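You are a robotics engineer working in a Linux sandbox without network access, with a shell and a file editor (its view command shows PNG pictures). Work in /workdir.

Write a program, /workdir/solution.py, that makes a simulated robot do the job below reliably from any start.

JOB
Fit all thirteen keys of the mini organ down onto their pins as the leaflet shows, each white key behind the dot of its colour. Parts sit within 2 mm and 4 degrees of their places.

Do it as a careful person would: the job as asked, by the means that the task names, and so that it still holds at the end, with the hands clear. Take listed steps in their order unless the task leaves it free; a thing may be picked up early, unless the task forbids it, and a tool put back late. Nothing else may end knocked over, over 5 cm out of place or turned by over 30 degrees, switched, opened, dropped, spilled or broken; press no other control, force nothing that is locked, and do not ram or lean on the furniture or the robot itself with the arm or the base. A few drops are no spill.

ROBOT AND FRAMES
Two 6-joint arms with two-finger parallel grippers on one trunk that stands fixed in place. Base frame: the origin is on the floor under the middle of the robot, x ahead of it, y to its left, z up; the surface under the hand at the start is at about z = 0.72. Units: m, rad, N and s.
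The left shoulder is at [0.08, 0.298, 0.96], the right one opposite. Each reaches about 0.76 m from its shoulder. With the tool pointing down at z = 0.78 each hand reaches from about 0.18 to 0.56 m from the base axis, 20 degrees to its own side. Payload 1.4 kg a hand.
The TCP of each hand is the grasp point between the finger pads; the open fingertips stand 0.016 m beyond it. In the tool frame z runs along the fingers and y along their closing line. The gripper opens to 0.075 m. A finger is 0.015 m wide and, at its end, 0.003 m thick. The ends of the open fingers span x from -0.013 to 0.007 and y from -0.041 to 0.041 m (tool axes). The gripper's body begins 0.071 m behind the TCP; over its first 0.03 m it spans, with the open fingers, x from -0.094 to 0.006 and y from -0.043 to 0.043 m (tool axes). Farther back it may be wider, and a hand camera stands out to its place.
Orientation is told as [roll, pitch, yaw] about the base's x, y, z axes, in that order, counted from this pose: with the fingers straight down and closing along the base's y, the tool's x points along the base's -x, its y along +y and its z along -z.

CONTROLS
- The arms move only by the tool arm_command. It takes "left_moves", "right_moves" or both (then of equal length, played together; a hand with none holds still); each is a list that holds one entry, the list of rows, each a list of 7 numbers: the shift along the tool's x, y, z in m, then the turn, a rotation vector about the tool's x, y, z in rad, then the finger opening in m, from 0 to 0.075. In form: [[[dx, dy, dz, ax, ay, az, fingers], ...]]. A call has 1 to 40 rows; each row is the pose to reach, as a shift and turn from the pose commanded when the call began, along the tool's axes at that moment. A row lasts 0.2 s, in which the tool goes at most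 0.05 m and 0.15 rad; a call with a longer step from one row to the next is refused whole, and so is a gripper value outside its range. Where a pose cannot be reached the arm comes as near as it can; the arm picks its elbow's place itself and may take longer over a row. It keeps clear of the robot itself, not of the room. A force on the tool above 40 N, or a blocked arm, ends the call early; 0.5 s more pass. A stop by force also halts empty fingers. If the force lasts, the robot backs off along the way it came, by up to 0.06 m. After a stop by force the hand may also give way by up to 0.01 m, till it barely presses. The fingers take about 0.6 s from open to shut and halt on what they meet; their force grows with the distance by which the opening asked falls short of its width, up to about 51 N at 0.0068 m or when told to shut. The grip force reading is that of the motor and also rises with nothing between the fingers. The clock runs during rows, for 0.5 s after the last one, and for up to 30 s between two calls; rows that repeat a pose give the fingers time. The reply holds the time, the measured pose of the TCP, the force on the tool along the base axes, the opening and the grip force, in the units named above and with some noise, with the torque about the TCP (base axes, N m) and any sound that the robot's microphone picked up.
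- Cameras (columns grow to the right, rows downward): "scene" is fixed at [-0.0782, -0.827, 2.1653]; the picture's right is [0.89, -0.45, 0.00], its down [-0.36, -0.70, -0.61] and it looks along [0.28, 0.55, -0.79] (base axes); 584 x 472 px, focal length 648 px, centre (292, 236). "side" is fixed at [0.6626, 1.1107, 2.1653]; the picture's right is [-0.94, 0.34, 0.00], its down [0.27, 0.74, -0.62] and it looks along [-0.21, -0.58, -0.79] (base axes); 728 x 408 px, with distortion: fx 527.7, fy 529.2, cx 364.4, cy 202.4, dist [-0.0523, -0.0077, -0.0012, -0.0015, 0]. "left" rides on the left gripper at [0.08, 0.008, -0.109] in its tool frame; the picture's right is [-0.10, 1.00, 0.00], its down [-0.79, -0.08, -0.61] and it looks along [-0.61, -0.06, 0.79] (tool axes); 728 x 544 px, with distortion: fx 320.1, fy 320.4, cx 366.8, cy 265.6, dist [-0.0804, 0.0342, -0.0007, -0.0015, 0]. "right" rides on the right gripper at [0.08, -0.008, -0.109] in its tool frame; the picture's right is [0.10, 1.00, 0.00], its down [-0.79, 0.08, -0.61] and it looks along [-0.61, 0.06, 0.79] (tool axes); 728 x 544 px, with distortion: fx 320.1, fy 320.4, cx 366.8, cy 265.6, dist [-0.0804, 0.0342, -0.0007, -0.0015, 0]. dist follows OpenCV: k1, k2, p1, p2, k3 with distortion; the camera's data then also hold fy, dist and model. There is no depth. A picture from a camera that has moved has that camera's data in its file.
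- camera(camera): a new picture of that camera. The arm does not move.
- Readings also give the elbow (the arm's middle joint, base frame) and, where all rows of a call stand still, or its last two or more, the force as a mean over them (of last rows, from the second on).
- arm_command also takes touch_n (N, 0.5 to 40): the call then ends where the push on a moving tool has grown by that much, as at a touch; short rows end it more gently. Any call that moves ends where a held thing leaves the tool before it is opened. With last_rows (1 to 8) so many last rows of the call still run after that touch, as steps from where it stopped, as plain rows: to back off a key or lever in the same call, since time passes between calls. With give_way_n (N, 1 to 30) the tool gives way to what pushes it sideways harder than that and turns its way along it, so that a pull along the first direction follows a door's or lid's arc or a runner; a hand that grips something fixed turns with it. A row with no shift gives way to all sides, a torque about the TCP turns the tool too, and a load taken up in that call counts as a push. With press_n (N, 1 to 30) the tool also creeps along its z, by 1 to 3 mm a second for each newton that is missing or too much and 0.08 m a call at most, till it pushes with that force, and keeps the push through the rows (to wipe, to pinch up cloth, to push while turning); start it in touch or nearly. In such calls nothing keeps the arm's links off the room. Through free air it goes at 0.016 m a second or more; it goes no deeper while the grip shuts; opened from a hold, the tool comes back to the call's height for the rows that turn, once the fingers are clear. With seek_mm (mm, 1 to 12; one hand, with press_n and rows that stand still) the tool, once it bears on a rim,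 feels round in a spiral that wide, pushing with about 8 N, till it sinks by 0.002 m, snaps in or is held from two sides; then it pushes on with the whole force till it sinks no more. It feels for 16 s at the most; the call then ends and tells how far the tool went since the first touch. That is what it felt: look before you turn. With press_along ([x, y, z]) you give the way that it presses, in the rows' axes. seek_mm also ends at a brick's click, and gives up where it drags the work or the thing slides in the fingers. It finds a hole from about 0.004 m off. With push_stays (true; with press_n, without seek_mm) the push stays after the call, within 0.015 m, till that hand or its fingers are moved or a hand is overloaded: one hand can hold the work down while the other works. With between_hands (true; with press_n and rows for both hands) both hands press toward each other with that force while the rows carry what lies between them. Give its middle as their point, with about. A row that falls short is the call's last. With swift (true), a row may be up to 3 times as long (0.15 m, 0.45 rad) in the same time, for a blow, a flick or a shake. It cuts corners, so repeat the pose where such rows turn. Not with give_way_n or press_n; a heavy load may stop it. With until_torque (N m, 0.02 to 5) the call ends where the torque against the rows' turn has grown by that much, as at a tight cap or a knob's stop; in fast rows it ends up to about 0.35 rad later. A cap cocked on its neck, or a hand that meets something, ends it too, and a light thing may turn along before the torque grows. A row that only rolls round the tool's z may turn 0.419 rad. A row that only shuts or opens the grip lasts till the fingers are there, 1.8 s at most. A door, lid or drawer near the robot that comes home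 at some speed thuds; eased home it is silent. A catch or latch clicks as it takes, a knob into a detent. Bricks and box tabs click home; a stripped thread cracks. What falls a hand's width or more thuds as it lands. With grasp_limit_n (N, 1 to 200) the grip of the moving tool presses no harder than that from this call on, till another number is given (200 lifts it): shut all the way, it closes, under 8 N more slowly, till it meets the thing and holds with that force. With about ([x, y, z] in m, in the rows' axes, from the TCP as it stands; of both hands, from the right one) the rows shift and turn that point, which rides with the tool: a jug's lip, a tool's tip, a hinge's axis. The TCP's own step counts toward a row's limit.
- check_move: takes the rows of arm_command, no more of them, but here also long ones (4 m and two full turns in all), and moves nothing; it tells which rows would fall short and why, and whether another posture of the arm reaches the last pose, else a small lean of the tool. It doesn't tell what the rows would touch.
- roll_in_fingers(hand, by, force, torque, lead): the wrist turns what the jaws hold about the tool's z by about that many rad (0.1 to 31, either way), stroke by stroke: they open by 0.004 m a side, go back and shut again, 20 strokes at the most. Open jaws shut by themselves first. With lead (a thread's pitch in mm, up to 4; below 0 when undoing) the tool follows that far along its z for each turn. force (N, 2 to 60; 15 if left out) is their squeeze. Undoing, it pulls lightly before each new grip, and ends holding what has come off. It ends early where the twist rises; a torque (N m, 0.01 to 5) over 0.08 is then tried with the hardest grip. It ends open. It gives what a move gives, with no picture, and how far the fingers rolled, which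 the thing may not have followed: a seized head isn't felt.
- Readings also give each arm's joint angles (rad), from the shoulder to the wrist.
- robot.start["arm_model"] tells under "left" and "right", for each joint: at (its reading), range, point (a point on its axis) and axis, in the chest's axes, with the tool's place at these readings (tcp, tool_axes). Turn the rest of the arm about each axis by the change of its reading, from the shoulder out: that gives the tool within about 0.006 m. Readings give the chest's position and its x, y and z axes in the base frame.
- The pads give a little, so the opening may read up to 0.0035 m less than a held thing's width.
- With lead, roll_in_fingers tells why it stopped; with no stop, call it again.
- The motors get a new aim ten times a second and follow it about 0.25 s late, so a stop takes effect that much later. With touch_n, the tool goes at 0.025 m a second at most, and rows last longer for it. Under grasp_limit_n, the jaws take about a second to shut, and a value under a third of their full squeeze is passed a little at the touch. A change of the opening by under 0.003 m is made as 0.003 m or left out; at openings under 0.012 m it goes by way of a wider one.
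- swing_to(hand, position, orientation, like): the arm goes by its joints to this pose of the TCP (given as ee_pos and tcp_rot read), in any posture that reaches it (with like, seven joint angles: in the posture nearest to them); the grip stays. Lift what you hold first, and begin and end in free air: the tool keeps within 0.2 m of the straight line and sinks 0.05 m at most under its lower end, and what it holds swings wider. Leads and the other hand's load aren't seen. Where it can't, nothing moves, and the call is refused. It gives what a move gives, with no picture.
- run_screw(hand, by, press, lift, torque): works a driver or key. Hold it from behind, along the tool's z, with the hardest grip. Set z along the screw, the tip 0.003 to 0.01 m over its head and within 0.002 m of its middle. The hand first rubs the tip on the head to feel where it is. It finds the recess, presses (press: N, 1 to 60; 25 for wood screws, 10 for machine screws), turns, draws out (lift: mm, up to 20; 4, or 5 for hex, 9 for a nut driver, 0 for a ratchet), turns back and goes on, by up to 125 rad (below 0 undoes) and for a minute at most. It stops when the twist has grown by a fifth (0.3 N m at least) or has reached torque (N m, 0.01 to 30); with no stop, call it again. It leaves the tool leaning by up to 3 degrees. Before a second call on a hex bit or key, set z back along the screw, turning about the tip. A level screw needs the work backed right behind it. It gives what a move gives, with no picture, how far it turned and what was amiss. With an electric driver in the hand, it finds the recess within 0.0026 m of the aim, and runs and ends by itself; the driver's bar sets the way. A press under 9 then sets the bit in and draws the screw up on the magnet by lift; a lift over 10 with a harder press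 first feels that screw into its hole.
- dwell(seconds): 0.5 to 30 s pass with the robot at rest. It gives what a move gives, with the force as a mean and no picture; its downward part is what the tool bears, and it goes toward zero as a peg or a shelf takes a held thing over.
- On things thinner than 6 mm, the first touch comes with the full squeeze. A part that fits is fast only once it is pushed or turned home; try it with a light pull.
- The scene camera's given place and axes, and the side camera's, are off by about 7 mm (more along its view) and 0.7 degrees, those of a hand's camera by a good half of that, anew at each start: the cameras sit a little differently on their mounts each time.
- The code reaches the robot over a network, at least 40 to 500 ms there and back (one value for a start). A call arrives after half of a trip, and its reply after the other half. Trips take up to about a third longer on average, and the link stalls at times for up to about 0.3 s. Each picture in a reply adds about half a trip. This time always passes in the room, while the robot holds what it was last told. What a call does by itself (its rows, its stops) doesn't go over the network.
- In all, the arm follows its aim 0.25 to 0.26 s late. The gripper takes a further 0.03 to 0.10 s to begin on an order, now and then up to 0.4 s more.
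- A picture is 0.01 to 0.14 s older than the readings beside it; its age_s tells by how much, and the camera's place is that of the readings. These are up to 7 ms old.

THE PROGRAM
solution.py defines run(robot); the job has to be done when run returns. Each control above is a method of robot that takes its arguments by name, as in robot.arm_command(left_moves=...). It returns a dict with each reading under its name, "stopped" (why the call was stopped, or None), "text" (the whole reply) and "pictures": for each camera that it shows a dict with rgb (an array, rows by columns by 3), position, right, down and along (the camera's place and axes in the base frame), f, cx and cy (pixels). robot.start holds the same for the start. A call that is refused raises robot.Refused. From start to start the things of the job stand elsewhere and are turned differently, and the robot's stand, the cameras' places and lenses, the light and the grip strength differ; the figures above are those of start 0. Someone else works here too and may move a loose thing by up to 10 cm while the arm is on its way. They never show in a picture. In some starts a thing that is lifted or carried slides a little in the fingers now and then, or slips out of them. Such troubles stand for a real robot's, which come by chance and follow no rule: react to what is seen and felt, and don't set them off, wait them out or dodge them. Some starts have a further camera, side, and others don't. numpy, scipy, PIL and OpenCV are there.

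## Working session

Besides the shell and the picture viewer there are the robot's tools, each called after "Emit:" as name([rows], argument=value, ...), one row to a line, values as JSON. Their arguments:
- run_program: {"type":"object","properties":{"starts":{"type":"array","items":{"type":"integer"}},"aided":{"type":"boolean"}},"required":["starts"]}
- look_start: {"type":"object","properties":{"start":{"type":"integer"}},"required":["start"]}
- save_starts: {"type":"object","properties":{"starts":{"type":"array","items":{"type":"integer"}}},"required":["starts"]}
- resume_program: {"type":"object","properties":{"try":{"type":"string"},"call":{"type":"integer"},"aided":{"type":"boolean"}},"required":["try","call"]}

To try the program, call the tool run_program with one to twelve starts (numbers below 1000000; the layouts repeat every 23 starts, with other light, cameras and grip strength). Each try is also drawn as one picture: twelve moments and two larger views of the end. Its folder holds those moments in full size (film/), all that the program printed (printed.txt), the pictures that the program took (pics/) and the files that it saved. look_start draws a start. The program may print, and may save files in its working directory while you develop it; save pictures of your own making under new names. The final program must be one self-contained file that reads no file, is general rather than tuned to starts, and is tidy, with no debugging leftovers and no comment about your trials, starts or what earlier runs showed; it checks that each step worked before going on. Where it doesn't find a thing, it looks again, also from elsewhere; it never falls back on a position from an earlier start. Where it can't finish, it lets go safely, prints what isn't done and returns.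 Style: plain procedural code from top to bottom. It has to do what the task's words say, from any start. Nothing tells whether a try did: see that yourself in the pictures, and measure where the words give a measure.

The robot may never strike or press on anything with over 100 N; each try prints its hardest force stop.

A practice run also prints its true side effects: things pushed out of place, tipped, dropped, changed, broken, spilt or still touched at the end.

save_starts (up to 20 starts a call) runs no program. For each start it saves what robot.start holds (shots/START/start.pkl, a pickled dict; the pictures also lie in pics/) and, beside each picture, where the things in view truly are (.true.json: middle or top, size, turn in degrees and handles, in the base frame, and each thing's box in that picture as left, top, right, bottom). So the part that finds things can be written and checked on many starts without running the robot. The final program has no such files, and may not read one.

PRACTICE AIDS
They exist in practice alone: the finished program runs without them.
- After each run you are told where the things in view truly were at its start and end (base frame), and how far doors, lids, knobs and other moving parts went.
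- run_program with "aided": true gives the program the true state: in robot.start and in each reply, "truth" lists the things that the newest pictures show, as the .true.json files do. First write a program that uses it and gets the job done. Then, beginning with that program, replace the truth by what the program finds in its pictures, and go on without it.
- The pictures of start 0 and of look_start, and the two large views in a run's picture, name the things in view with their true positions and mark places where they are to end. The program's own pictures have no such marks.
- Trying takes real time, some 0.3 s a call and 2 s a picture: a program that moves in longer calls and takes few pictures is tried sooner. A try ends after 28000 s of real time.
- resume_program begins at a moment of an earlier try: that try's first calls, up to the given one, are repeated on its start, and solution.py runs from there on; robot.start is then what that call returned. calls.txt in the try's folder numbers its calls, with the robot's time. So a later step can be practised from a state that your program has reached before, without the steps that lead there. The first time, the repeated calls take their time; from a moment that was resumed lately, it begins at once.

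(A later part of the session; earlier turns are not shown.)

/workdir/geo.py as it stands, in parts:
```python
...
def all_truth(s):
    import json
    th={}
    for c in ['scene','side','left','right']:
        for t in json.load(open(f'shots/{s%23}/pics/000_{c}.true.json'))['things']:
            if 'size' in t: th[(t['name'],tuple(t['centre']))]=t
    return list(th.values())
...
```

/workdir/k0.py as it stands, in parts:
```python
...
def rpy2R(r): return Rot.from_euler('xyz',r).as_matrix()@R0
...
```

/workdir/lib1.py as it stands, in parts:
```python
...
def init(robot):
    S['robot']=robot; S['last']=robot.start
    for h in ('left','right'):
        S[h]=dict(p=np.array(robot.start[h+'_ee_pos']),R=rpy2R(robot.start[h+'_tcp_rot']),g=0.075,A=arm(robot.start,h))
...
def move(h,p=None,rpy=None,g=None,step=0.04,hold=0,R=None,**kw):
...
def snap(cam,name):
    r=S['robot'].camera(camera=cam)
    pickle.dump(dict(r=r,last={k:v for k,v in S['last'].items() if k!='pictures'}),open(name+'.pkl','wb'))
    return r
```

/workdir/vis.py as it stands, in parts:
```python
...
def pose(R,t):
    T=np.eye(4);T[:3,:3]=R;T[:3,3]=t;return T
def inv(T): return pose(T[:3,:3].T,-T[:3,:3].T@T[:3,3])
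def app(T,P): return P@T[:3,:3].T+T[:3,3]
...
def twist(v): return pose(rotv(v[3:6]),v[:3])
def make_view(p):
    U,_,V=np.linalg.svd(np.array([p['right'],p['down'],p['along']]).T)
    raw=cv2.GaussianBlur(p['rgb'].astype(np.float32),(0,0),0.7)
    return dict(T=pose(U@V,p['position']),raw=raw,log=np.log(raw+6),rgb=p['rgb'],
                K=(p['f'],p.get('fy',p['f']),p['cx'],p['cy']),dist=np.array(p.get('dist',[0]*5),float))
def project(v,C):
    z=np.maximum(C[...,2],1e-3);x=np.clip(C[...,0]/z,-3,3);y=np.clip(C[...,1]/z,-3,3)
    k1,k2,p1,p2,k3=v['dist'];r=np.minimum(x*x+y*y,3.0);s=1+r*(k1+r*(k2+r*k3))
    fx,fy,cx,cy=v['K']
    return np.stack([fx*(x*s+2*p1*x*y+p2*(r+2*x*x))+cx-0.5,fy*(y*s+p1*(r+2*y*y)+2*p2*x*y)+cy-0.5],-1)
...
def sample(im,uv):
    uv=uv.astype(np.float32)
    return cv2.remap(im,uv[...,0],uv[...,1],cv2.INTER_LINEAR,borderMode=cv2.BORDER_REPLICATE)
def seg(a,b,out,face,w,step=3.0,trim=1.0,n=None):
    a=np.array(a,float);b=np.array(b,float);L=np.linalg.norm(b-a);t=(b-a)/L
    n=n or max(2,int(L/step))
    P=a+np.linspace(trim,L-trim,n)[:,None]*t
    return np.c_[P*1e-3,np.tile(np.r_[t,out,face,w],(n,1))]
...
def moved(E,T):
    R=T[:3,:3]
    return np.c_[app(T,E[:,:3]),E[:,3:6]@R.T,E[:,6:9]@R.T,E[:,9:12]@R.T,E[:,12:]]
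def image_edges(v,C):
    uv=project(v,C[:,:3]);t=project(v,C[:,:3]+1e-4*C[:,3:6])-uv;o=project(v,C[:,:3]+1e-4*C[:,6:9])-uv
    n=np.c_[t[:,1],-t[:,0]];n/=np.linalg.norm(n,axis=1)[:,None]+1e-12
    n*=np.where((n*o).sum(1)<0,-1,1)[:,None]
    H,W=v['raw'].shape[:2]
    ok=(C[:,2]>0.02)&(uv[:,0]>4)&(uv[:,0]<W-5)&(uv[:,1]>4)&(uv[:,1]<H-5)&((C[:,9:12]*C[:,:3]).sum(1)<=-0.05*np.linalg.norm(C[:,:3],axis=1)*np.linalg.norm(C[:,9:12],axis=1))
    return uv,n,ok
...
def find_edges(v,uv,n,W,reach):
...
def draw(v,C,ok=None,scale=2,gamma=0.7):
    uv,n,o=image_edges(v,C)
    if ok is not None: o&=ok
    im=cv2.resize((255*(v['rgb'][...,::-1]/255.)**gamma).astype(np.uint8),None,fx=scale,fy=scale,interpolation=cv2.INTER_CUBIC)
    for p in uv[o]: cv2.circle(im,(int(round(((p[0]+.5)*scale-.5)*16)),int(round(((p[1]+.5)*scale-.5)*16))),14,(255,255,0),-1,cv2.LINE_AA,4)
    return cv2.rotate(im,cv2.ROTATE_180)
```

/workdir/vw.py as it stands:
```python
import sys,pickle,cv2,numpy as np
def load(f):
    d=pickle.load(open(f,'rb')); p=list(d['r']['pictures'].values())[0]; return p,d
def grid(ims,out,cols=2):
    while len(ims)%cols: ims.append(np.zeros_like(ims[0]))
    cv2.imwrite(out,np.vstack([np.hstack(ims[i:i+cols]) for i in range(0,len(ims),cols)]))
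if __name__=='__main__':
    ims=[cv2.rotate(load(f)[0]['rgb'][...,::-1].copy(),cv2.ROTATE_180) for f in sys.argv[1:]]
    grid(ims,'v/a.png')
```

View /workdir/v/a.png

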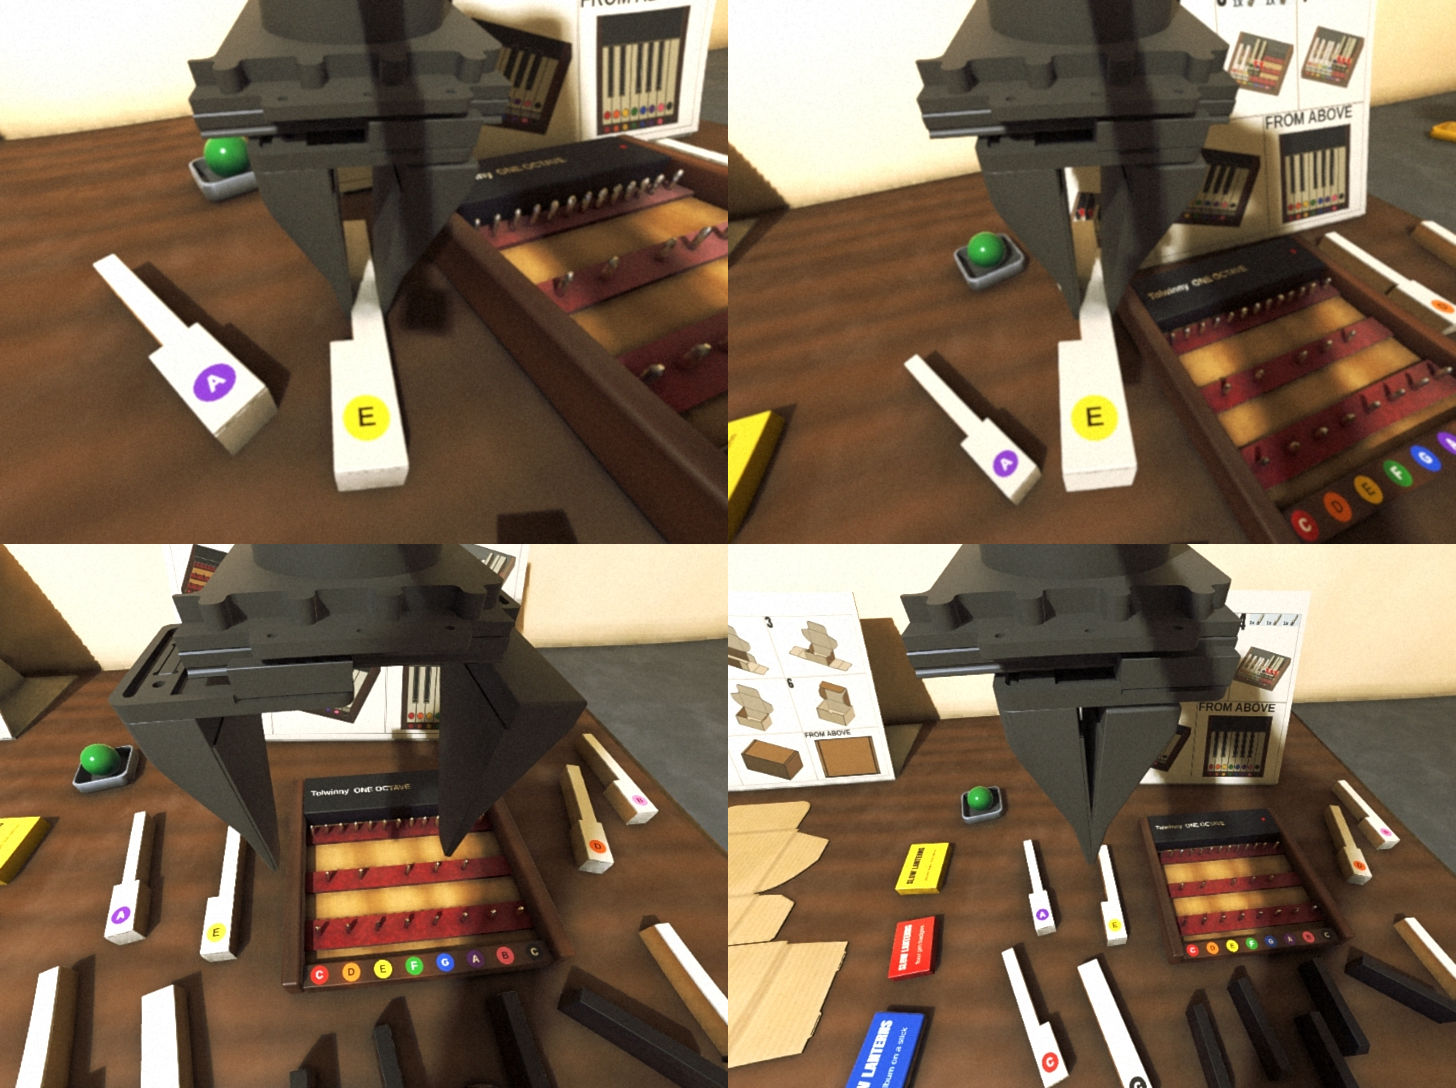

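```bash
cd /workdir && python3 -c "
import vw
p,d=vw.load('runs/004_start1/lift.pkl')
T=d['r']['truth']
print(type(T), T.keys() if isinstance(T,dict) else '')
for t in (T['things'] if isinstance(T,dict) else T)[:30]:
    if 'yellow' in t['name'] or 'frame' in t['name']: print(t)
print(d['last']['text'])
print(p.keys())
"; cat exp3.py; cat summ.py; python3 summ.py | head -70
```

```text
<class 'list'> 
{'name': 'yellow-dot key', 'centre': [0.482, 0.218, 0.839], 'size': [0.023, 0.135, 0.021], 'yaw': -105.0, 'tilt': 1, 'foot_top_z': [0.828, 0.851]}
{'name': 'key frame', 'centre': [0.472, 0.05, 0.736], 'size': [0.218, 0.206, 0.033], 'yaw': -90.0, 'tilt': 0, 'foot_top_z': [0.72, 0.753]}
clock: 75.8
left_ee_pos: [0.4814, 0.214, 0.8574]
left_tcp_rot: [0.002, -0.091, -0.208]
left_contact_force: [0.1, 0.5, -1.4]
left_ft_torque: [0.01, -0.02, -0.03]
left_finger_gap: 0.0122
left_grip_force: 55.6
left_joint angles: [0.202, 0.773, 0.0, 1.23, 1.047, 1.573, -0.005]
left_elbow: [0.2599, 0.259, 1.1491]
right_ee_pos: [0.3032, -0.2999, 0.9776]
right_tcp_rot: [-0.002, 0.0, -0.002]
right_contact_force: [0.2, -0.4, 0.7]
right_ft_torque: [-0.01, 0.03, 0.01]
right_finger_gap: 0.0751
right_grip_force: 0.1
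right_joint angles: [0.0, 0.058, 0.0, 1.775, 1.309, 1.573, 0.003]
right_elbow: [0.0949, -0.2998, 1.2241]
left joints allow a turn about the tool's z of: [2.094, -2.094]
chest position: [0.0, -0.0001, 0.9601]
chest axes: [[1.0, 0.0, 0.0], [0.0, 1.0, 0.0], [0.0, 0.0, 1.0]]
dict_keys(['position', 'right', 'down', 'along', 'f', 'cx', 'cy', 'fy', 'dist', 'model', 'age_s', 'rgb'])
def run(robot):
    print(robot.start.keys())
    if 'arm_model' not in robot.start: robot.start['arm_model']=pickle.load(open('/workdir/shots/1/start.pkl','rb'))['arm_model']
    init(robot)
    S['left']['g']=0.0
    move('left',[0.40,0.16,0.95],[0,0,0])
    move('left',[0.40,0.11,0.96],[-1.3,0,0])
    move('right',[0.30,-0.10,0.98],[0,-0.8,1.2])
    snap('right','u0')
    move('right',[0.32,-0.03,1.0],[0,-0.8,1.2])
    snap('right','u1')
    move('right',[0.36,0.01,1.02],[0,-0.7,1.4])
    snap('right','u2')
    move('right',[0.36,0.04,1.05],[0,-0.6,1.4])
    snap('right','u3')
import json,glob,pickle,numpy as np
for s in range(10,23):
    things={}
    for c in ['scene','side','left','right']:
        try: t=json.load(open(f'shots/{s}/pics/000_{c}.true.json'))
        except: continue
        for th in t['things']:
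            things[(th['name'],tuple(th.get('centre',[])))]=th
    st=pickle.load(open(f'shots/{s}/start.pkl','rb'))
    print('== start',s,list(st['pictures']),st['left_ee_pos'],st['right_ee_pos'])
    o=[]
    for k,th in things.items():
        if 'size' not in th: o.append(str(th)); continue
        o.append(f"{th['name'].split('-')[0].replace(' key','')}({th['centre'][0]},{th['centre'][1]},{th['yaw']:.0f}{'' if not th['tilt'] else ',T%s'%th['tilt']})")
    print(' '.join(o))
== start 10 ['scene', 'right', 'left', 'side'] [0.2635, 0.4589, 0.9898] [0.3484, -0.1861, 0.9432]
red(0.387,0.323,-60) orange(0.637,-0.148,-95) yellow(0.623,0.255,-72) green(0.41,-0.213,-79) blue(0.429,-0.13,-87) purple(0.585,0.36,-60) pink(0.594,-0.225,74) black(0.403,0.229,-83) sharp(0.402,0.17,-67) sharp(0.389,0.094,-88) sharp(0.388,0.034,-86) sharp(0.41,-0.003,-89) sharp(0.399,-0.064,-121) album tin(0.398,0.455,-6) {'name': 'brown mailer right front ear', 'centre': [0.376, 0.672, 0.721], 'handles': [[0.38, 0.651, 0.721]], 'moves': 'turns', 'axis': [-1.0, 0.0, 0.0], 'pivot': [0.374, 0.7, 0.721], 'now': -0.0, 'shut_open': [90.0, 0.0]} {'name': 'brown mailer right inner wall', 'centre': [0.473, 0.581, 0.721], 'handles': [[0.473, 0.553, 0.721]], 'moves': 'turns', 'axis': [-1.0, 0.0, 0.0], 'pivot': [0.473, 0.617, 0.721], 'now': 0.0, 'shut_open': [90.0, 0.0]}
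== start 11 ['scene', 'right', 'left', 'side'] [0.3422, 0.1955, 0.9436] [0.2588, -0.0837, 1.0036]
red(0.426,0.371,-89) orange(0.542,-0.121,-85) yellow(0.567,0.24,-100) green(0.361,-0.205,-86) blue(0.351,-0.13,-101) purple(0.558,0.31,-98) pink(0.529,-0.188,-85) black(0.389,0.208,87) sharp(0.324,0.142,81) sharp(0.318,0.083,-88) sharp(0.312,0.049,-89) sharp(0.324,-0.011,-77) sharp(0.353,-0.061,-75) key frame(0.522,0.05,-90) album tin(0.348,0.455,-6) badge box(0.463,0.455,7)
== start 12 ['scene', 'right', 'left', 'side'] [0.3186, 0.2344, 1.0177] [0.2687, -0.0458, 0.9428]
red(0.364,0.434,94) orange(0.56,-0.08,-77) yellow(0.535,0.277,-79) green(0.293,-0.13,-107) blue(0.285,-0.059,-87) purple(0.479,0.346,-82) pink(0.45,-0.159,-113) black(0.323,0.28,-92) sharp(0.279,0.241,88) sharp(0.267,0.156,-120) sharp(0.304,0.099,-81) sharp(0.273,0.064,-90) sharp(0.264,0.008,-101) key frame(0.472,0.1,-90) album tin(0.298,0.505,-6) badge box(0.413,0.505,7)
== start 13 ['scene', 'right', 'left', 'side'] [0.3294, 0.0648, 0.944] [0.3238, -0.2254, 0.9438]
red(0.418,0.205,-102) orange(0.541,-0.201,-91) yellow(0.568,0.105,-92) green(0.389,-0.296,-91) blue(0.355,-0.228,-91) purple(0.573,0.197,-76) pink(0.553,-0.312,55) black(0.379,0.129,-101) sharp(0.352,0.06,-76) sharp(0.316,0.011,-78) sharp(0.314,-0.035,-103) sharp(0.319,-0.091,-98) sharp(0.307,-0.165,130) key frame(0.522,-0.05,-90) album tin(0.348,0.355,-6) badge box(0.463,0.355,7)
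== start 14 ['scene', 'right', 'left', 'side'] [0.2681, 0.0506, 0.9449] [0.3276, -0.2192, 0.9975]
red(0.334,0.275,-110) orange(0.522,-0.166,-95) yellow(0.476,0.172,-88) green(0.303,-0.287,-81) blue(0.311,-0.182,-99) purple(0.499,0.234,-97) pink(0.623,-0.258,-101) black(0.288,0.193,-96) sharp(0.286,0.106,-93) sharp(0.283,0.034,-87) sharp(0.307,-0.004,-91) sharp(0.268,-0.053,-95) sharp(0.311,-0.11,-82) key frame(0.472,0.0,-90) album tin(0.298,0.405,-6) badge box(0.413,0.405,7)
== start 15 ['scene', 'right', 'left', 'side'] [0.3196, 0.0882, 0.9442] [0.336, -0.2068, 0.9814]
red(0.334,0.284,-70) orange(0.514,-0.164,-97) yellow(0.522,0.172,-117) green(0.316,-0.272,-73) blue(0.339,-0.149,-80) purple(0.496,0.269,-80) pink(0.478,-0.266,120) black(0.309,0.153,-89) sharp(0.29,0.094,-93) sharp(0.304,0.051,-95) sharp(0.277,0.003,-92) sharp(0.276,-0.043,-79) sharp(0.275,-0.092,-107) key frame(0.472,0.0,-90) album tin(0.298,0.405,-6) badge box(0.413,0.405,7)
== start 16 ['scene', 'right', 'left', 'side'] [0.3291, 0.2201, 0.9747] [0.3215, -0.0922, 0.9434]
red(0.437,0.387,-101) orange(0.602,-0.082,-104) yellow(0.536,0.32,-93) green(0.399,-0.183,-80) blue(0.44,-0.093,-81) purple(0.688,0.332,-94) pink(0.562,-0.167,-79) black(0.383,0.271,-91) sharp(0.388,0.189,-95) sharp(0.366,0.134,-87) sharp(0.384,0.1,-91) sharp(0.383,0.059,-73) sharp(0.394,-0.014,59) key frame(0.572,0.1,-90) album tin(0.398,0.505,-6) badge box(0.513,0.505,7)
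== start 17 ['scene', 'right', 'left', 'side'] [0.3042, 0.1382, 1.0104] [0.3171, -0.1083, 0.9896]
red(0.376,0.342,-57) orange(0.527,-0.138,-106) yellow(0.561,0.221,-100) green(0.346,-0.23,-89) blue(0.355,-0.126,-78) purple(0.539,0.303,-103) pink(0.516,-0.222,-74) black(0.381,0.197,-91) sharp(0.363,0.144,110) sharp(0.317,0.095,-95) sharp(0.347,0.058,-92) sharp(0.347,0.012,-85) sharp(0.329,-0.051,-92) key frame(0.522,0.05,-90) album tin(0.348,0.455,-6)
== start 18 ['scene', 'right', 'left', 'side'] [0.2982, 0.153, 0.9833] [0.3013, -0.1443, 0.9718]
red(0.255,0.309,-77) orange(0.44,-0.102,-91) yellow(0.424,0.197,-91) green(0.259,-0.217,-98) blue(0.25,-0.137,-88) purple(0.453,0.281,-96) pink(0.465,-0.24,163) black(0.261,0.239,-91) sharp(0.257,0.16,81) sharp(0.209,0.117,-82) sharp(0.24,0.06,-101) sharp(0.229,-0.021,-93) sharp(0.253,-0.084,88) key frame(0.422,0.05,-90) trackball ball(0.482,0.37,2) odds dish(0.482,0.37,13)
== start 19 ['scene', 'right', 'left', 'side'] [0.3308, 0.2165, 0.9438] [0.3116, -0.1181, 0.9708]
red(0.404,0.343,-107) orange(0.583,-0.075,-87) yellow(0.555,0.275,-96) green(0.356,-0.163,-79) blue(0.349,-0.081,-94) purple(0.561,0.341,-78) pink(0.566,-0.17,-129) black(0.389,0.261,-98) sharp(0.328,0.198,-100) sharp(0.322,0.151,-105) sharp(0.31,0.105,-88) sharp(0.322,0.044,-100) sharp(0.324,-0.019,60) key frame(0.522,0.1,-90) album tin(0.348,0.505,-6) badge box(0.463,0.505,7)
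== start 20 ['scene', 'right', 'left', 'side'] [0.2698, 0.0304, 0.9494] [0.3098, -0.2453, 1.0234]
red(0.295,0.206,-58) orange(0.516,-0.214,-96) yellow(0.504,0.121,-80) green(0.323,-0.316,-86) blue(0.336,-0.251,-85) purple(0.515,0.188,-100) pink(0.506,-0.307,-94) black(0.305,0.11,-89) sharp(0.276,0.048,-77) sharp(0.261,-0.004,-101) sharp(0.267,-0.052,-105) sharp(0.291,-0.109,-94) sharp(0.264,-0.178,-126) key frame(0.472,-0.05,-90) album tin(0.298,0.355,-6) badge box(0.413,0.355,7)
== start 21 ['scene', 'right', 'left', 'side'] [0.3241, 0.2731, 0.9429] [0.2713, -0.0226, 0.966]
red(0.395,0.459,-55) orange(0.525,-0.018,-91) yellow(0.488,0.317,-113) green(0.338,-0.102,-119) blue(0.335,-0.02,-92) purple(0.539,0.433,-61) pink(0.5,-0.111,-116) black(0.337,0.32,72) sharp(0.31,0.243,-84) sharp(0.328,0.186,-93) sharp(0.315,0.151,-95) sharp(0.309,0.115,-91) sharp(0.336,0.076,-99) key frame(0.522,0.15,-90) album tin(0.348,0.555,-6) badge box(0.463,0.555,7)
== start 22 ['scene', 'right', 'left', 'side'] [0.3548, 0.2536, 0.9433] [0.2575, -0.0893, 0.994]
red(0.322,0.387,-104) orange(0.51,-0.048,-93) yellow(0.515,0.264,-95) green(0.34,-0.15,-84) blue(0.342,-0.055,-75) purple(0.486,0.395,-58) pink(0.52,-0.161,-69) black(0.305,0.269,-90) sharp(0.287,0.208,-70) sharp(0.276,0.134,-84) sharp(0.274,0.097,-88) sharp(0.276,0.052,-99) sharp(0.266,0.006,-96) key frame(0.472,0.1,-90) album tin(0.298,0.505,-6) badge box(0.413,0.505,7)
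```

```bash
cd /workdir && python3 -c "
import vw,cv2,numpy as np
p,d=vw.load('runs/003_start1/leaf2.pkl')
im=p['rgb'][200:544,100:660,::-1]
im=(255*(im/255.)**0.5).astype(np.uint8)
im=cv2.resize(im,None,fx=2.5,fy=2.5,interpolation=cv2.INTER_CUBIC)
for x in range(100,660,50): cv2.putText(im,str(x),(int((x-100)*2.5),12),0,0.45,(255,0,0),1); cv2.line(im,(int((x-100+.5)*2.5),14),(int((x-100+.5)*2.5),22),(255,0,0))
for y in range(200,544,50): cv2.putText(im,str(y),(10,int((y-200)*2.5)+4),0,0.45,(255,0,0),1); cv2.line(im,(0,int((y-200+.5)*2.5)),(8,int((y-200+.5)*2.5)),(255,0,0))
cv2.imwrite('v/a.png',im)
"
```

```text
(no output)
```

View /workdir/v/a.png

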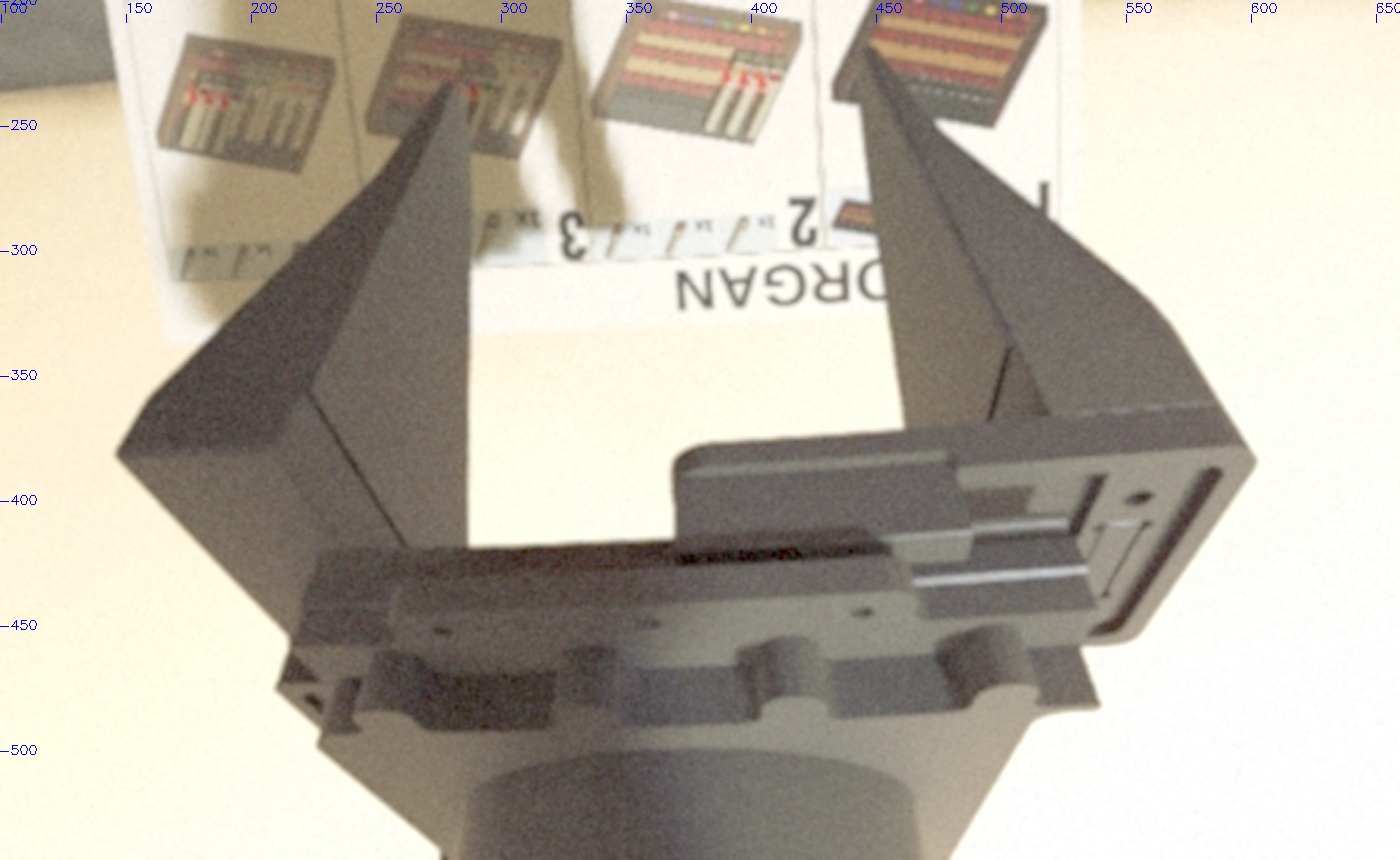

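```bash
cd /workdir && cat > t8.py <<'E'
from geo import *
import vw,glob
np.set_printoptions(precision=2,suppress=True,linewidth=200)
# finger model parameters (mm), tool frame, y from the pad face
F=dict(ax=-3.,bx=-43., cx=7.,dx=7., x0=7.,y0=1.5,x1=7.,y1=5.5,x2=7.,y2=15.,x3=7.,y3=19., z1=-8.,tipx=4.,tipz=16.)
def fingers(gap,F):
    E=[]
    for s in (1,-1):
        o=lambda x,y,z:(x,s*(gap*500+y),z)
        if gap>0.012:
            E.append(seg(o(F['ax'],0,16),o(F['bx'],0,-39),(-1,0,0),(0,0,0),ANY,n=20,trim=3))
            E.append(seg(o(F['cx'],0,16),o(F['dx'],0,-39),(1,0,0),(0,0,0),ANY,n=10,trim=10))
            E.append(seg(o(F['ax'],0,F['tipz']),o(F['cx'],0,F['tipz']),(0,0,1),(0,0,0),ANY,n=3,trim=2))
        P=[o(F['x0'],F['y0'],16),o(F['x1'],F['y1'],F['z1']),o(F['x2'],F['y2'],-32),o(F['x3'],F['y3'],-42)]
        for a,b in zip(P,P[1:]): E.append(seg(a,b,(0,s,0),(0,0,0),ANY,n=10,trim=2))
    return np.vstack(E)
sets={}
for s in (2,4,9,12):
  for h in ('left','right'):
    L_=[]
    for f in sorted(glob.glob(f'runs/006_start{s}/{h}_*.pkl')):
        p,d=vw.load(f);v=make_view(p);L=d['last'];del v['log']
        v['M']=inv(pose(rpy2R(L[h+'_tcp_rot']),L[h+'_ee_pos']))@v['T'];v['gap']=L[h+'_finger_gap'];L_.append(v)
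    M=L_[0]['M'].copy();M[:3,3]=np.mean([v['M'][:3,3] for v in L_],0)
    sets[s,h]=[L_,M,np.zeros(6)]
rng=np.random.default_rng(0)
for k,(L_,M,x) in sets.items():
    D=rng.normal(size=(3000,3))*0.005;sc=0
    for v in L_[::2]:
        g=cv2.GaussianBlur(np.log(v['raw']+6),(0,0),1.5);mag=np.minimum(np.sqrt((cv2.Sobel(g,-1,1,0)**2+cv2.Sobel(g,-1,0,1)**2).sum(2))/8,0.06)
        P=app(inv(M),fingers(v['gap'],F)[:,:3]);sc=sc+sample(mag,project(v,P[None]+D[:,None])).sum(1)
    x[:3]=D[sc.argmax()];print(k,x*1e3)
keys=[k for k in F if k not in ('cx','tipx')]
for reach in (6,5,4,3,3,2,2,2):
    bl=[];N=len(keys)+6*len(sets)
    for j,(k,(L_,M,x)) in enumerate(sets.items()):
        T=twist(x)@inv(M)
        for v in L_:
            E=fingers(v['gap'],F);C=moved(E,T);uv,n,ok=image_edges(v,C);ok&=uv[:,1]<350
            off,st=find_edges(v,uv[ok],n[ok],C[ok,12:15],reach);P=C[ok,:3]
            a=np.stack([((project(v,P+np.eye(3)[i]*1e-6)-uv[ok])*n[ok]).sum(1)/1e-6 for i in range(3)],1)
            dM=np.stack([(fingers(v['gap'],{**F,q:F[q]+.01})[ok,:3]-E[ok,:3])/.01 for q in keys],1)
            bl.append((np.r_[np.arange(len(keys)),len(keys)+6*j+np.arange(6)],np.c_[np.einsum('nkj,nj->nk',dM,a@T[:3,:3]),a,np.cross(P,a)],off,st))
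    y=np.zeros(N);cur=np.r_[np.zeros(len(keys)),np.concatenate([s[2] for s in sets.values()])]
    pr=np.r_[np.full(len(keys),1/5.**2),np.tile(1/np.r_[.004,.004,.004,.005,.005,.005]**2,len(sets))]
    for it in range(3):
        H=np.diag(pr);b=-pr*cur;rs=[]
        for ix,J,off,st in bl:
            r=off-J@y[ix];w=np.minimum(st/0.3,1)*(st>0.06)/(1+(r/(0.3*reach))**2)**2;rs.append(r[st>.06])
            H[np.ix_(ix,ix)]+=(J.T*w)@J;b[ix]+=(J.T*w)@off
        y=np.linalg.solve(H,b)
    for i,q in enumerate(keys): F[q]+=y[i]
    for j,s in enumerate(sets.values()): s[2]+=y[len(keys)+6*j:][:6]
    rs=np.abs(np.concatenate(rs));print(reach,np.median(rs),(rs<1).mean())
print({k:round(float(a),2) for k,a in F.items()})
for k,(L_,M,x) in sets.items(): print(k,x[:3]*1e3,np.degrees(x[3:]),'tip shift in tool',(M@twist(x)@inv(M)@[0.002,0,.016,1])[:3]*1e3)
ims=[]
for k in [(2,'left'),(9,'right')]:
    L_,M,x=sets[k]
    for v in (L_[3],L_[8]): ims.append(draw(v,moved(fingers(v['gap'],F),twist(x)@inv(M)),scale=2,gamma=.5)[340:700,300:1150])
vw.grid(ims,'v/a.png')
E
time python3 t8.py
```

```text
(2, 'left') [ 0.11 -0.03 -3.65  0.    0.    0.  ]
(2, 'right') [-2.81  3.21 -1.64  0.    0.    0.  ]
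(4, 'left') [-1.48  2.19 -2.52  0.    0.    0.  ]
(4, 'right') [ 3.92 -0.7   1.54  0.    0.    0.  ]
(9, 'left') [-0.15  2.   -6.59  0.    0.    0.  ]
(9, 'right') [-0.94 -0.27 -3.26  0.    0.    0.  ]
(12, 'left') [-1.2   0.14  0.94  0.    0.    0.  ]
(12, 'right') [-3.98  1.86  1.5   0.    0.    0.  ]
6 0.6444786492328952 0.6737776870470552
5 0.570329781317429 0.7196876284422523
4 0.5102837507654366 0.7461268332989052
3 0.4481858647872321 0.7590937435044689
3 0.42578916225039287 0.7617757398916215
2 0.3856339990407359 0.7950846178721569
2 0.3786571051554343 0.7942925089179548
2 0.380614586915563 0.7933311681281802
{'ax': -3.74, 'bx': -38.3, 'cx': 7.0, 'dx': 16.73, 'x0': 11.73, 'y0': 0.81, 'x1': 13.7, 'y1': 6.31, 'x2': 14.3, 'y2': 11.48, 'x3': 14.63, 'y3': 15.43, 'z1': -18.5, 'tipx': 4.0, 'tipz': 14.8}
(2, 'left') [2.23 2.11 0.39] [-0.07 -0.79 -0.2 ] tip shift in tool [-0.05 -0.05 14.91]
(2, 'right') [-3.57  4.93  3.15] [-0.21  0.02  0.13] tip shift in tool [-4.59 -2.84 15.17]
(4, 'left') [-0.39  4.45 -2.43] [-0.12 -0.24  0.05] tip shift in tool [-0.21 -1.23 11.19]
(4, 'right') [1.06 1.04 4.65] [-0.1   0.98 -0.16] tip shift in tool [-1.5   3.91 18.9 ]
(9, 'left') [ 1.18  4.42 -4.26] [-0.11 -0.32  0.1 ] tip shift in tool [0.86 0.27 9.77]
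(9, 'right') [-2.39  2.22 -0.92] [ 0.04  0.39 -0.22] tip shift in tool [ 0.78 -1.34 13.97]
(12, 'left') [0.88 1.46 6.99] [-0.01 -0.67 -0.24] tip shift in tool [-3.34 -1.44 20.6 ]
(12, 'right') [-5.28  3.72  4.5 ] [-0.09  0.46  0.31] tip shift in tool [-4.26 -3.43 17.14]
real	0m5.867s
user	0m5.216s
sys	0m0.817s
```

View /workdir/v/a.png

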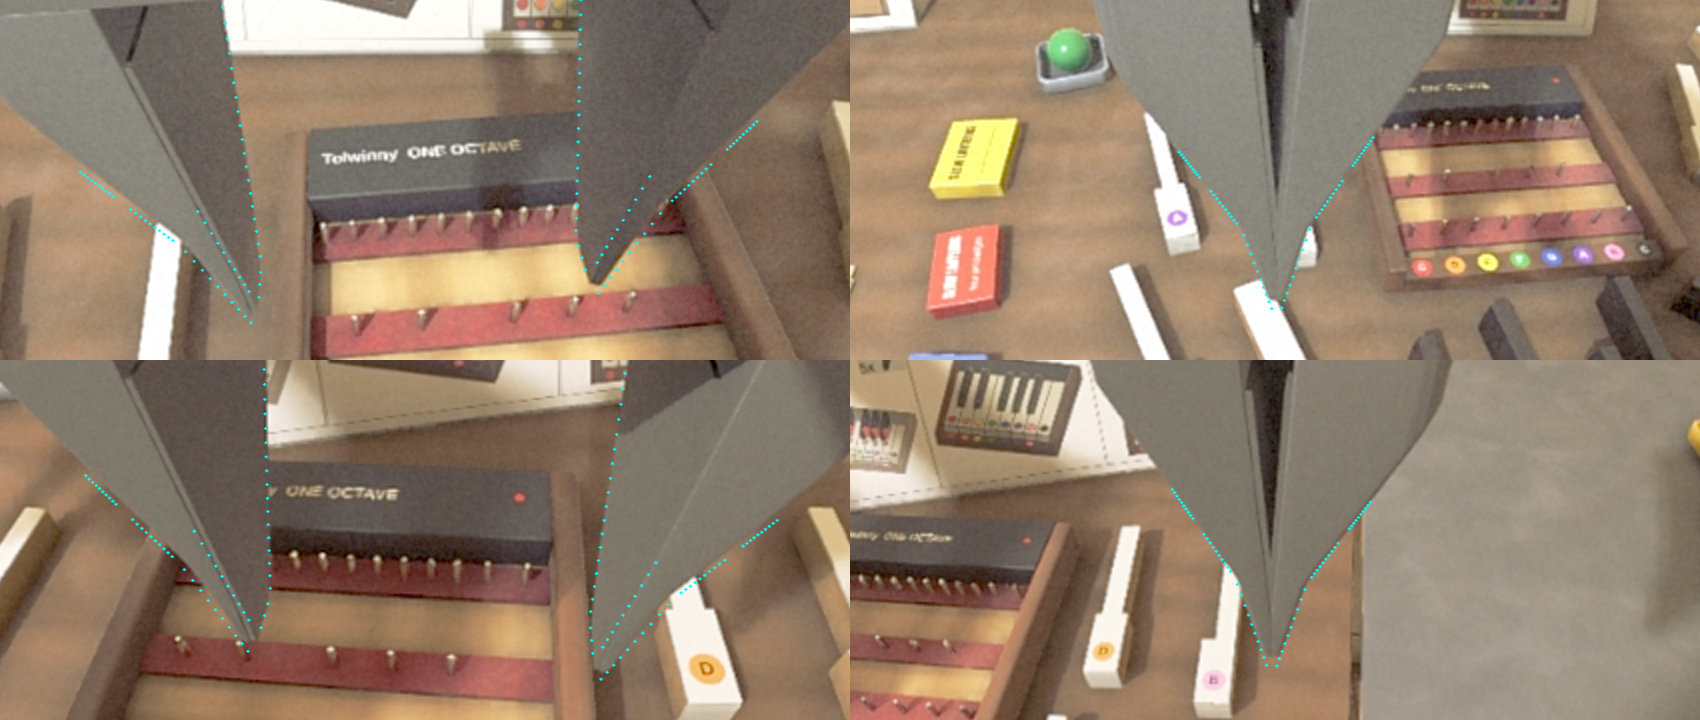

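```bash
cd /workdir && cat exp5.py; ls runs/007* runs/008*; cut -c1-130 runs/008_start2/printed.txt | head -70
```

```text
def run(robot):
    import sys
    out=sys.stdout; sys.stdout=open('log.txt','w')
    init(robot)
    move('right',[0.3,-0.35,0.98],[0,0,0])
    h='left';A=S[h]['A']
    p0=np.array([0.48,0.1,0.84])
    move('left',p0,[0,-0.35,0])
    qc,_=ik(A,S[h]['p'],S[h]['R'])
    f=open('rec.txt','w')
    def rec(n,r): print('%-10s'%n,np.round((np.array(r[h+'_ee_pos'])-p0)*1e3,1),np.round((np.array(r[h+'_tcp_rot'])-[0,-.35,0])*1e3),np.round((np.array(r[h+'_joint angles'])[J6]-qc)*1e3),r['clock'],file=f)
    for i in range(3): rec('dwell',robot.dwell(seconds=0.5))
    for i in range(4): rec('zero',move(h))
    for i in range(2): rec('zero x5',move(h,hold=5))
    for i in range(10): rec('y%.1f'%(i*.3),move(h,p0+[0,i*.0003,0]))
    for k in range(3):
        rec('up',move(h,p0+[0,0,0.03]))
        rec('down',move(h,p0))
        rec('dwell',robot.dwell(seconds=0.5))
    for k in range(3):
        rec('up',move(h,p0+[0,0,0.03]))
        rec('slowdown',move(h,p0,step=0.002))
    for i in range(1,9): rec('z-%d'%(2*i),move(h,p0+[0,0,-i*.002]))
    f.close();sys.stdout.close(); sys.stdout=out
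runs/007_start2:
calls.txt
film
film.png
log.txt
pics
printed.txt
rec.npy
solution.py

runs/007_start29:
calls.txt
film
film.png
log.txt
pics
printed.txt
rec.npy
solution.py

runs/008_start2:
calls.txt
film
film.png
log.txt
pics
printed.txt
rec.txt
solution.py
```

```bash
cd /workdir && cut -c1-110 runs/008_start2/rec.txt; head -5 runs/008_start2/calls.txt | cut -c1-200
```

```text
dwell      [-1.8 -0.5  2.2] [-1.  4.  0.] [ 1. -4. -1. 11. -5.  1.] 4.9
dwell      [-1.7 -0.5  2.2] [-1.  4.  0.] [ 1. -4. -1. 11. -5.  1.] 6.1
dwell      [-1.7 -0.6  2.2] [-1.  4.  0.] [ 1. -4. -3. 11. -5.  1.] 7.3
zero       [-1.7 -0.6  2.2] [-1.  4.  0.] [ 1. -4. -3. 11. -5.  1.] 8.1
zero       [-1.7 -0.6  2.2] [-1.  4.  0.] [ 1. -4. -3. 11. -5.  1.] 9.0
zero       [-1.6 -0.6  2.2] [-1.  4.  0.] [ 1. -4. -3. 11. -5.  1.] 9.9
zero       [-1.6 -0.7  2.2] [-1.  4.  0.] [ 1. -4. -3. 11. -5.  1.] 10.8
zero x5    [-1.6 -0.7  2.2] [-1.  4.  0.] [ 1. -4. -3. 11. -5.  1.] 12.7
zero x5    [-1.5 -0.8  2.3] [-1.  4.  0.] [ 1. -4. -3. 11. -5.  1.] 14.5
y0.0       [-1.5 -0.8  2.3] [-1.  4.  0.] [ 1. -4. -3. 11. -5.  1.] 15.4
y0.3       [-1.3 -0.6  2.3] [-3.  4.  0.] [ 1. -4. -5. 11. -5.  1.] 16.3
y0.6       [-1.3 -0.6  2.4] [-3.  4.  2.] [ 1. -4. -5. 11. -5.  1.] 17.4
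y0.9       [-0.9 -0.1  2.3] [-3.  4.  2.] [-1. -4. -5. 11. -5.  1.] 18.2
y1.2       [-0.9 -1.   2.8] [-3.  2.  0.] [ 1. -4. -5. 11. -5.  1.] 19.1
y1.5       [-0.8  0.1  2.6] [-3.  2.  2.] [-1. -4. -5. 11. -5.  1.] 20.1
y1.8       [-0.6  0.1  2.7] [-4.  3.  3.] [-1. -4. -5.  9. -5.  1.] 20.9
y2.1       [-0.6  0.1  2.6] [-4.  3.  3.] [-1. -4. -5.  9. -5.  1.] 21.8
y2.4       [-0.4  0.6  2.4] [-4.  3.  3.] [-3. -4. -3.  9. -5.  1.] 22.7
y2.7       [0.1 1.8 2.1] [-4.  3.  3.] [-4. -2. -3.  9. -5. -0.] 23.6
up         [-0.8  0.6 23.3] [ 5. 17.  0.] [ -3. -14. -75. 107.  -5.  -0.] 24.5
down       [ 2.  -1.8  4.8] [-7. -6.  2.] [  1.  -4. -14.   9.  -3.   1.] 25.4
dwell      [ 2.2 -1.3  5. ] [-7. -6.  4.] [ -1.  -4. -14.   9.  -3.   1.] 26.5
up         [-1.   0.1 22.4] [ 3. 15. -2.] [ -1. -14. -69. 100.  -3.   1.] 27.5
down       [ 3.6 -1.7  5.5] [-9. -8.  3.] [ -3.  -0. -22.  11.  -3.   1.] 28.4
dwell      [ 3.4 -2.   5.7] [-9. -8.  3.] [ -1.  -0. -22.  13.  -3.   1.] 29.6
up         [-1.1  0.2 22.3] [ 5. 17. -2.] [ -1. -14. -69. 102.  -3.   1.] 30.4
down       [ 2.5 -0.7  5.2] [-7. -8.  4.] [ -3.  -4. -14.   8.  -3.  -0.] 31.3
dwell      [ 2.  -0.7  4.8] [-7. -6.  3.] [ -3.  -4. -12.   8.  -3.   1.] 32.5
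up         [-1.5  1.3 25.4] [ 3. 15.  0.] [ -3. -23. -68. 105.  -3.  -0.] 33.4
slowdown   [ 0.9 -0.1  3.5] [-5. -3.  3.] [-3. -6. -5.  6. -3. -0.] 37.2
up         [-1.4  1.8 23.4] [ 4. 15.  2.] [ -4. -21. -62.  98.  -3.  -0.] 38.1
slowdown   [ 0.7 -0.6  3.9] [-5. -5.  1.] [-1. -6. -5.  6. -3.  1.] 42.0
up         [-2.4  2.2 24.4] [ 4. 15.  0.] [ -4. -27. -57.  98.  -3.  -0.] 42.9
slowdown   [ 1.2 -1.2  3.2] [-5. -3.  2.] [ -1.  -2. -10.   8.  -3.   1.] 46.7
z-2        [ 0.8 -0.9  1.8] [-5. -3.  2.] [-1. -0. -5.  1. -3.  1.] 47.6
z-4        [ 0.4 -0.6 -1.2] [-3.  1.  2.] [-1.  3. -1. -3. -3.  1.] 48.5
z-6        [ 1.4 -1.2 -2.2] [-5. -2.  2.] [ -1.   7.  -0. -10.  -3.   1.] 49.4
z-8        [ 1.5 -1.  -4.1] [-5. -4.  2.] [ -1.   8.   6. -19.  -3.   1.] 50.2
z-10       [ 0.4 -0.8 -6.5] [-5. -3.  2.] [ -1.   8.  14. -26.  -3.   1.] 51.1
z-12       [ 0.4 -0.5 -8.8] [-5. -1.  2.] [ -1.  12.  16. -33.  -3.   1.] 52.0
z-14       [  0.8  -0.8 -10.9] [-5. -3.  2.] [ -1.  15.  20. -38.  -3.   1.] 52.9
z-16       [  0.7  -0.6 -12.8] [-5. -3.  2.] [ -1.  17.  25. -48.  -3.   1.] 53.8
1 2.0 s arm_command
2 3.7 s arm_command
3 4.9 s dwell
4 6.1 s dwell
5 7.3 s dwell
```

```bash
cd /workdir && python3 -c "
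from geo import *
for s in (2,6): 
  print(s,[(t['name'][:6],t['centre'][:2],t['yaw']) for t in all_truth(s)])
"
cat > exp6.py <<'E'
def run(robot):
    import sys
    out=sys.stdout; sys.stdout=open('log.txt','w')
    init(robot)
    pickle.dump(robot.start,open('start.pkl','wb'))
    move('right',[0.28,-0.33,1.0],[0,0,0]); move('left',[0.28,0.33,1.0],[0,0,0])
    for h,s in (('left',1),('right',-1)):
        move(h,[0.42,s*0.2,1.15],[0,-1.1,0])
        for g in (75,50,25,12,0):
            move(h,g=g/1000,hold=4); snap(h,'%s_g%d'%(h,g))
        move(h,[0.28,s*0.33,1.0],[0,0,0])
        for pit in (0.3,0,-0.3,-0.6):
            x,y=SPOT[h]
            try: move(h,[x,y,0.79],[0,pit,0],hold=1)
            except RuntimeError: continue
            move(h,[x,y,0.752],step=0.01)
            zs=[]
            for k in range(16):
                r=move(h,[x,y,0.75-0.002*k],step=0.001)
                zs.append(r[h+'_ee_pos'][2])
                if k>3 and zs[-3]-zs[-1]<0.0008: break
            snap(h,'%s_t%d'%(h,abs(pit)*10+(10 if pit>0 else 0)))
            move(h,[x,y,0.79])
        move(h,[0.28,s*0.33,1.0],[0,0,0])
    sys.stdout.close(); sys.stdout=out
E
```

```text
2 [('red-do', [0.386, 0.363], -69.0), ('orange', [0.565, -0.101], -107.0), ('yellow', [0.518, 0.268], -87.0), ('green-', [0.336, -0.178], -92.0), ('blue-d', [0.371, -0.101], -89.0), ('purple', [0.538, 0.361], -78.0), ('pink-d', [0.62, -0.167], -90.0), ('black-', [0.362, 0.281], -72.0), ('sharp ', [0.329, 0.193], -86.0), ('sharp ', [0.348, 0.137], -83.0), ('sharp ', [0.31, 0.082], -89.0), ('sharp ', [0.359, 0.051], -89.0), ('sharp ', [0.367, -0.031], -40.0), ('key fr', [0.522, 0.1], -90.0), ('album ', [0.348, 0.505], -6.0), ('badge ', [0.463, 0.505], 7.0)]
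6 [('red-do', [0.541, 0.256], -95.0), ('orange', [0.635, -0.281], -81.0), ('yellow', [0.628, 0.103], -83.0), ('green-', [0.48, -0.326], -90.0), ('blue-d', [0.473, -0.231], -89.0), ('purple', [0.648, 0.195], -88.0), ('pink-d', [0.649, -0.342], -97.0), ('black-', [0.463, 0.107], -99.0), ('sharp ', [0.416, 0.031], -89.0), ('sharp ', [0.414, -0.016], -91.0), ('sharp ', [0.435, -0.063], -82.0), ('sharp ', [0.443, -0.107], -97.0), ('sharp ', [0.418, -0.149], -85.0), ('album ', [0.448, 0.355], -6.0), ('key fr', [0.622, -0.05], -90.0), ('badge ', [0.563, 0.355], 7.0)]
```

```bash
cd /workdir && (cat k0.py lib1.py; echo "SPOT=dict(left=(0.395,0.232),right=(0.46,-0.15))"; cat exp6.py) > solution.py
```

```text
(no output)
```

Emit:
run_program(starts=[2])

```text
start 2: the program ran to its end; ended at 174 s after 135 calls; force stops 0; side effects: none; picture: runs/009_start2/film.png
truly, at the start (base frame, m): red-dot key middle [0.386, 0.363, 0.73], turned -69.0 degrees; orange-dot key middle [0.565, -0.101, 0.73], turned -107.0 degrees; yellow-dot key middle [0.518, 0.268, 0.73], turned -87.0 degrees; green-dot key middle [0.336, -0.178, 0.73], turned -92.0 degrees; blue-dot key middle [0.371, -0.101, 0.73], turned -89.0 degrees; purple-dot key middle [0.538, 0.361, 0.73], turned -78.0 degrees; pink-dot key middle [0.62, -0.167, 0.73], turned -90.0 degrees; black-dot key middle [0.362, 0.281, 0.73], turned -72.0 degrees; sharp key middle [0.329, 0.193, 0.736], turned -86.0 degrees; sharp key middle [0.348, 0.137, 0.736], turned -83.0 degrees; sharp key middle [0.31, 0.082, 0.736], turned -89.0 degrees; sharp key middle [0.359, 0.051, 0.736], turned -89.0 degrees; sharp key middle [0.367, -0.031, 0.736], turned -40.0 degrees; key frame middle [0.522,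 0.1, 0.736], turned -90.0 degrees; album tin middle [0.348, 0.505, 0.728], turned -6.0 degrees; badge box middle [0.463, 0.505, 0.728], turned 7.0 degrees
truly, at the end (base frame, m): red-dot key middle [0.386, 0.363, 0.73], turned -69.0 degrees; orange-dot key middle [0.565, -0.101, 0.73], turned -107.0 degrees; yellow-dot key middle [0.518, 0.268, 0.73], turned -87.0 degrees; green-dot key middle [0.336, -0.178, 0.73], turned -92.0 degrees; blue-dot key middle [0.371, -0.101, 0.73], turned -89.0 degrees; purple-dot key middle [0.538, 0.361, 0.73], turned -78.0 degrees; pink-dot key middle [0.62, -0.167, 0.73], turned -90.0 degrees; black-dot key middle [0.362, 0.281, 0.73], turned -72.0 degrees; sharp key middle [0.329, 0.193, 0.736], turned -86.0 degrees; sharp key middle [0.348, 0.137, 0.736], turned -83.0 degrees; sharp key middle [0.31, 0.082, 0.736], turned -89.0 degrees; sharp key middle [0.359, 0.051, 0.736], turned -89.0 degrees; sharp key middle [0.367, -0.031, 0.736], turned -40.0 degrees; album tin middle [0.348, 0.505, 0.728], turned -6.0 degrees; badge box middle [0.463, 0.505, 0.728], turned 7.0 degrees; key frame middle [0.522, 0.1, 0.736], turned -90.0 degrees
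```

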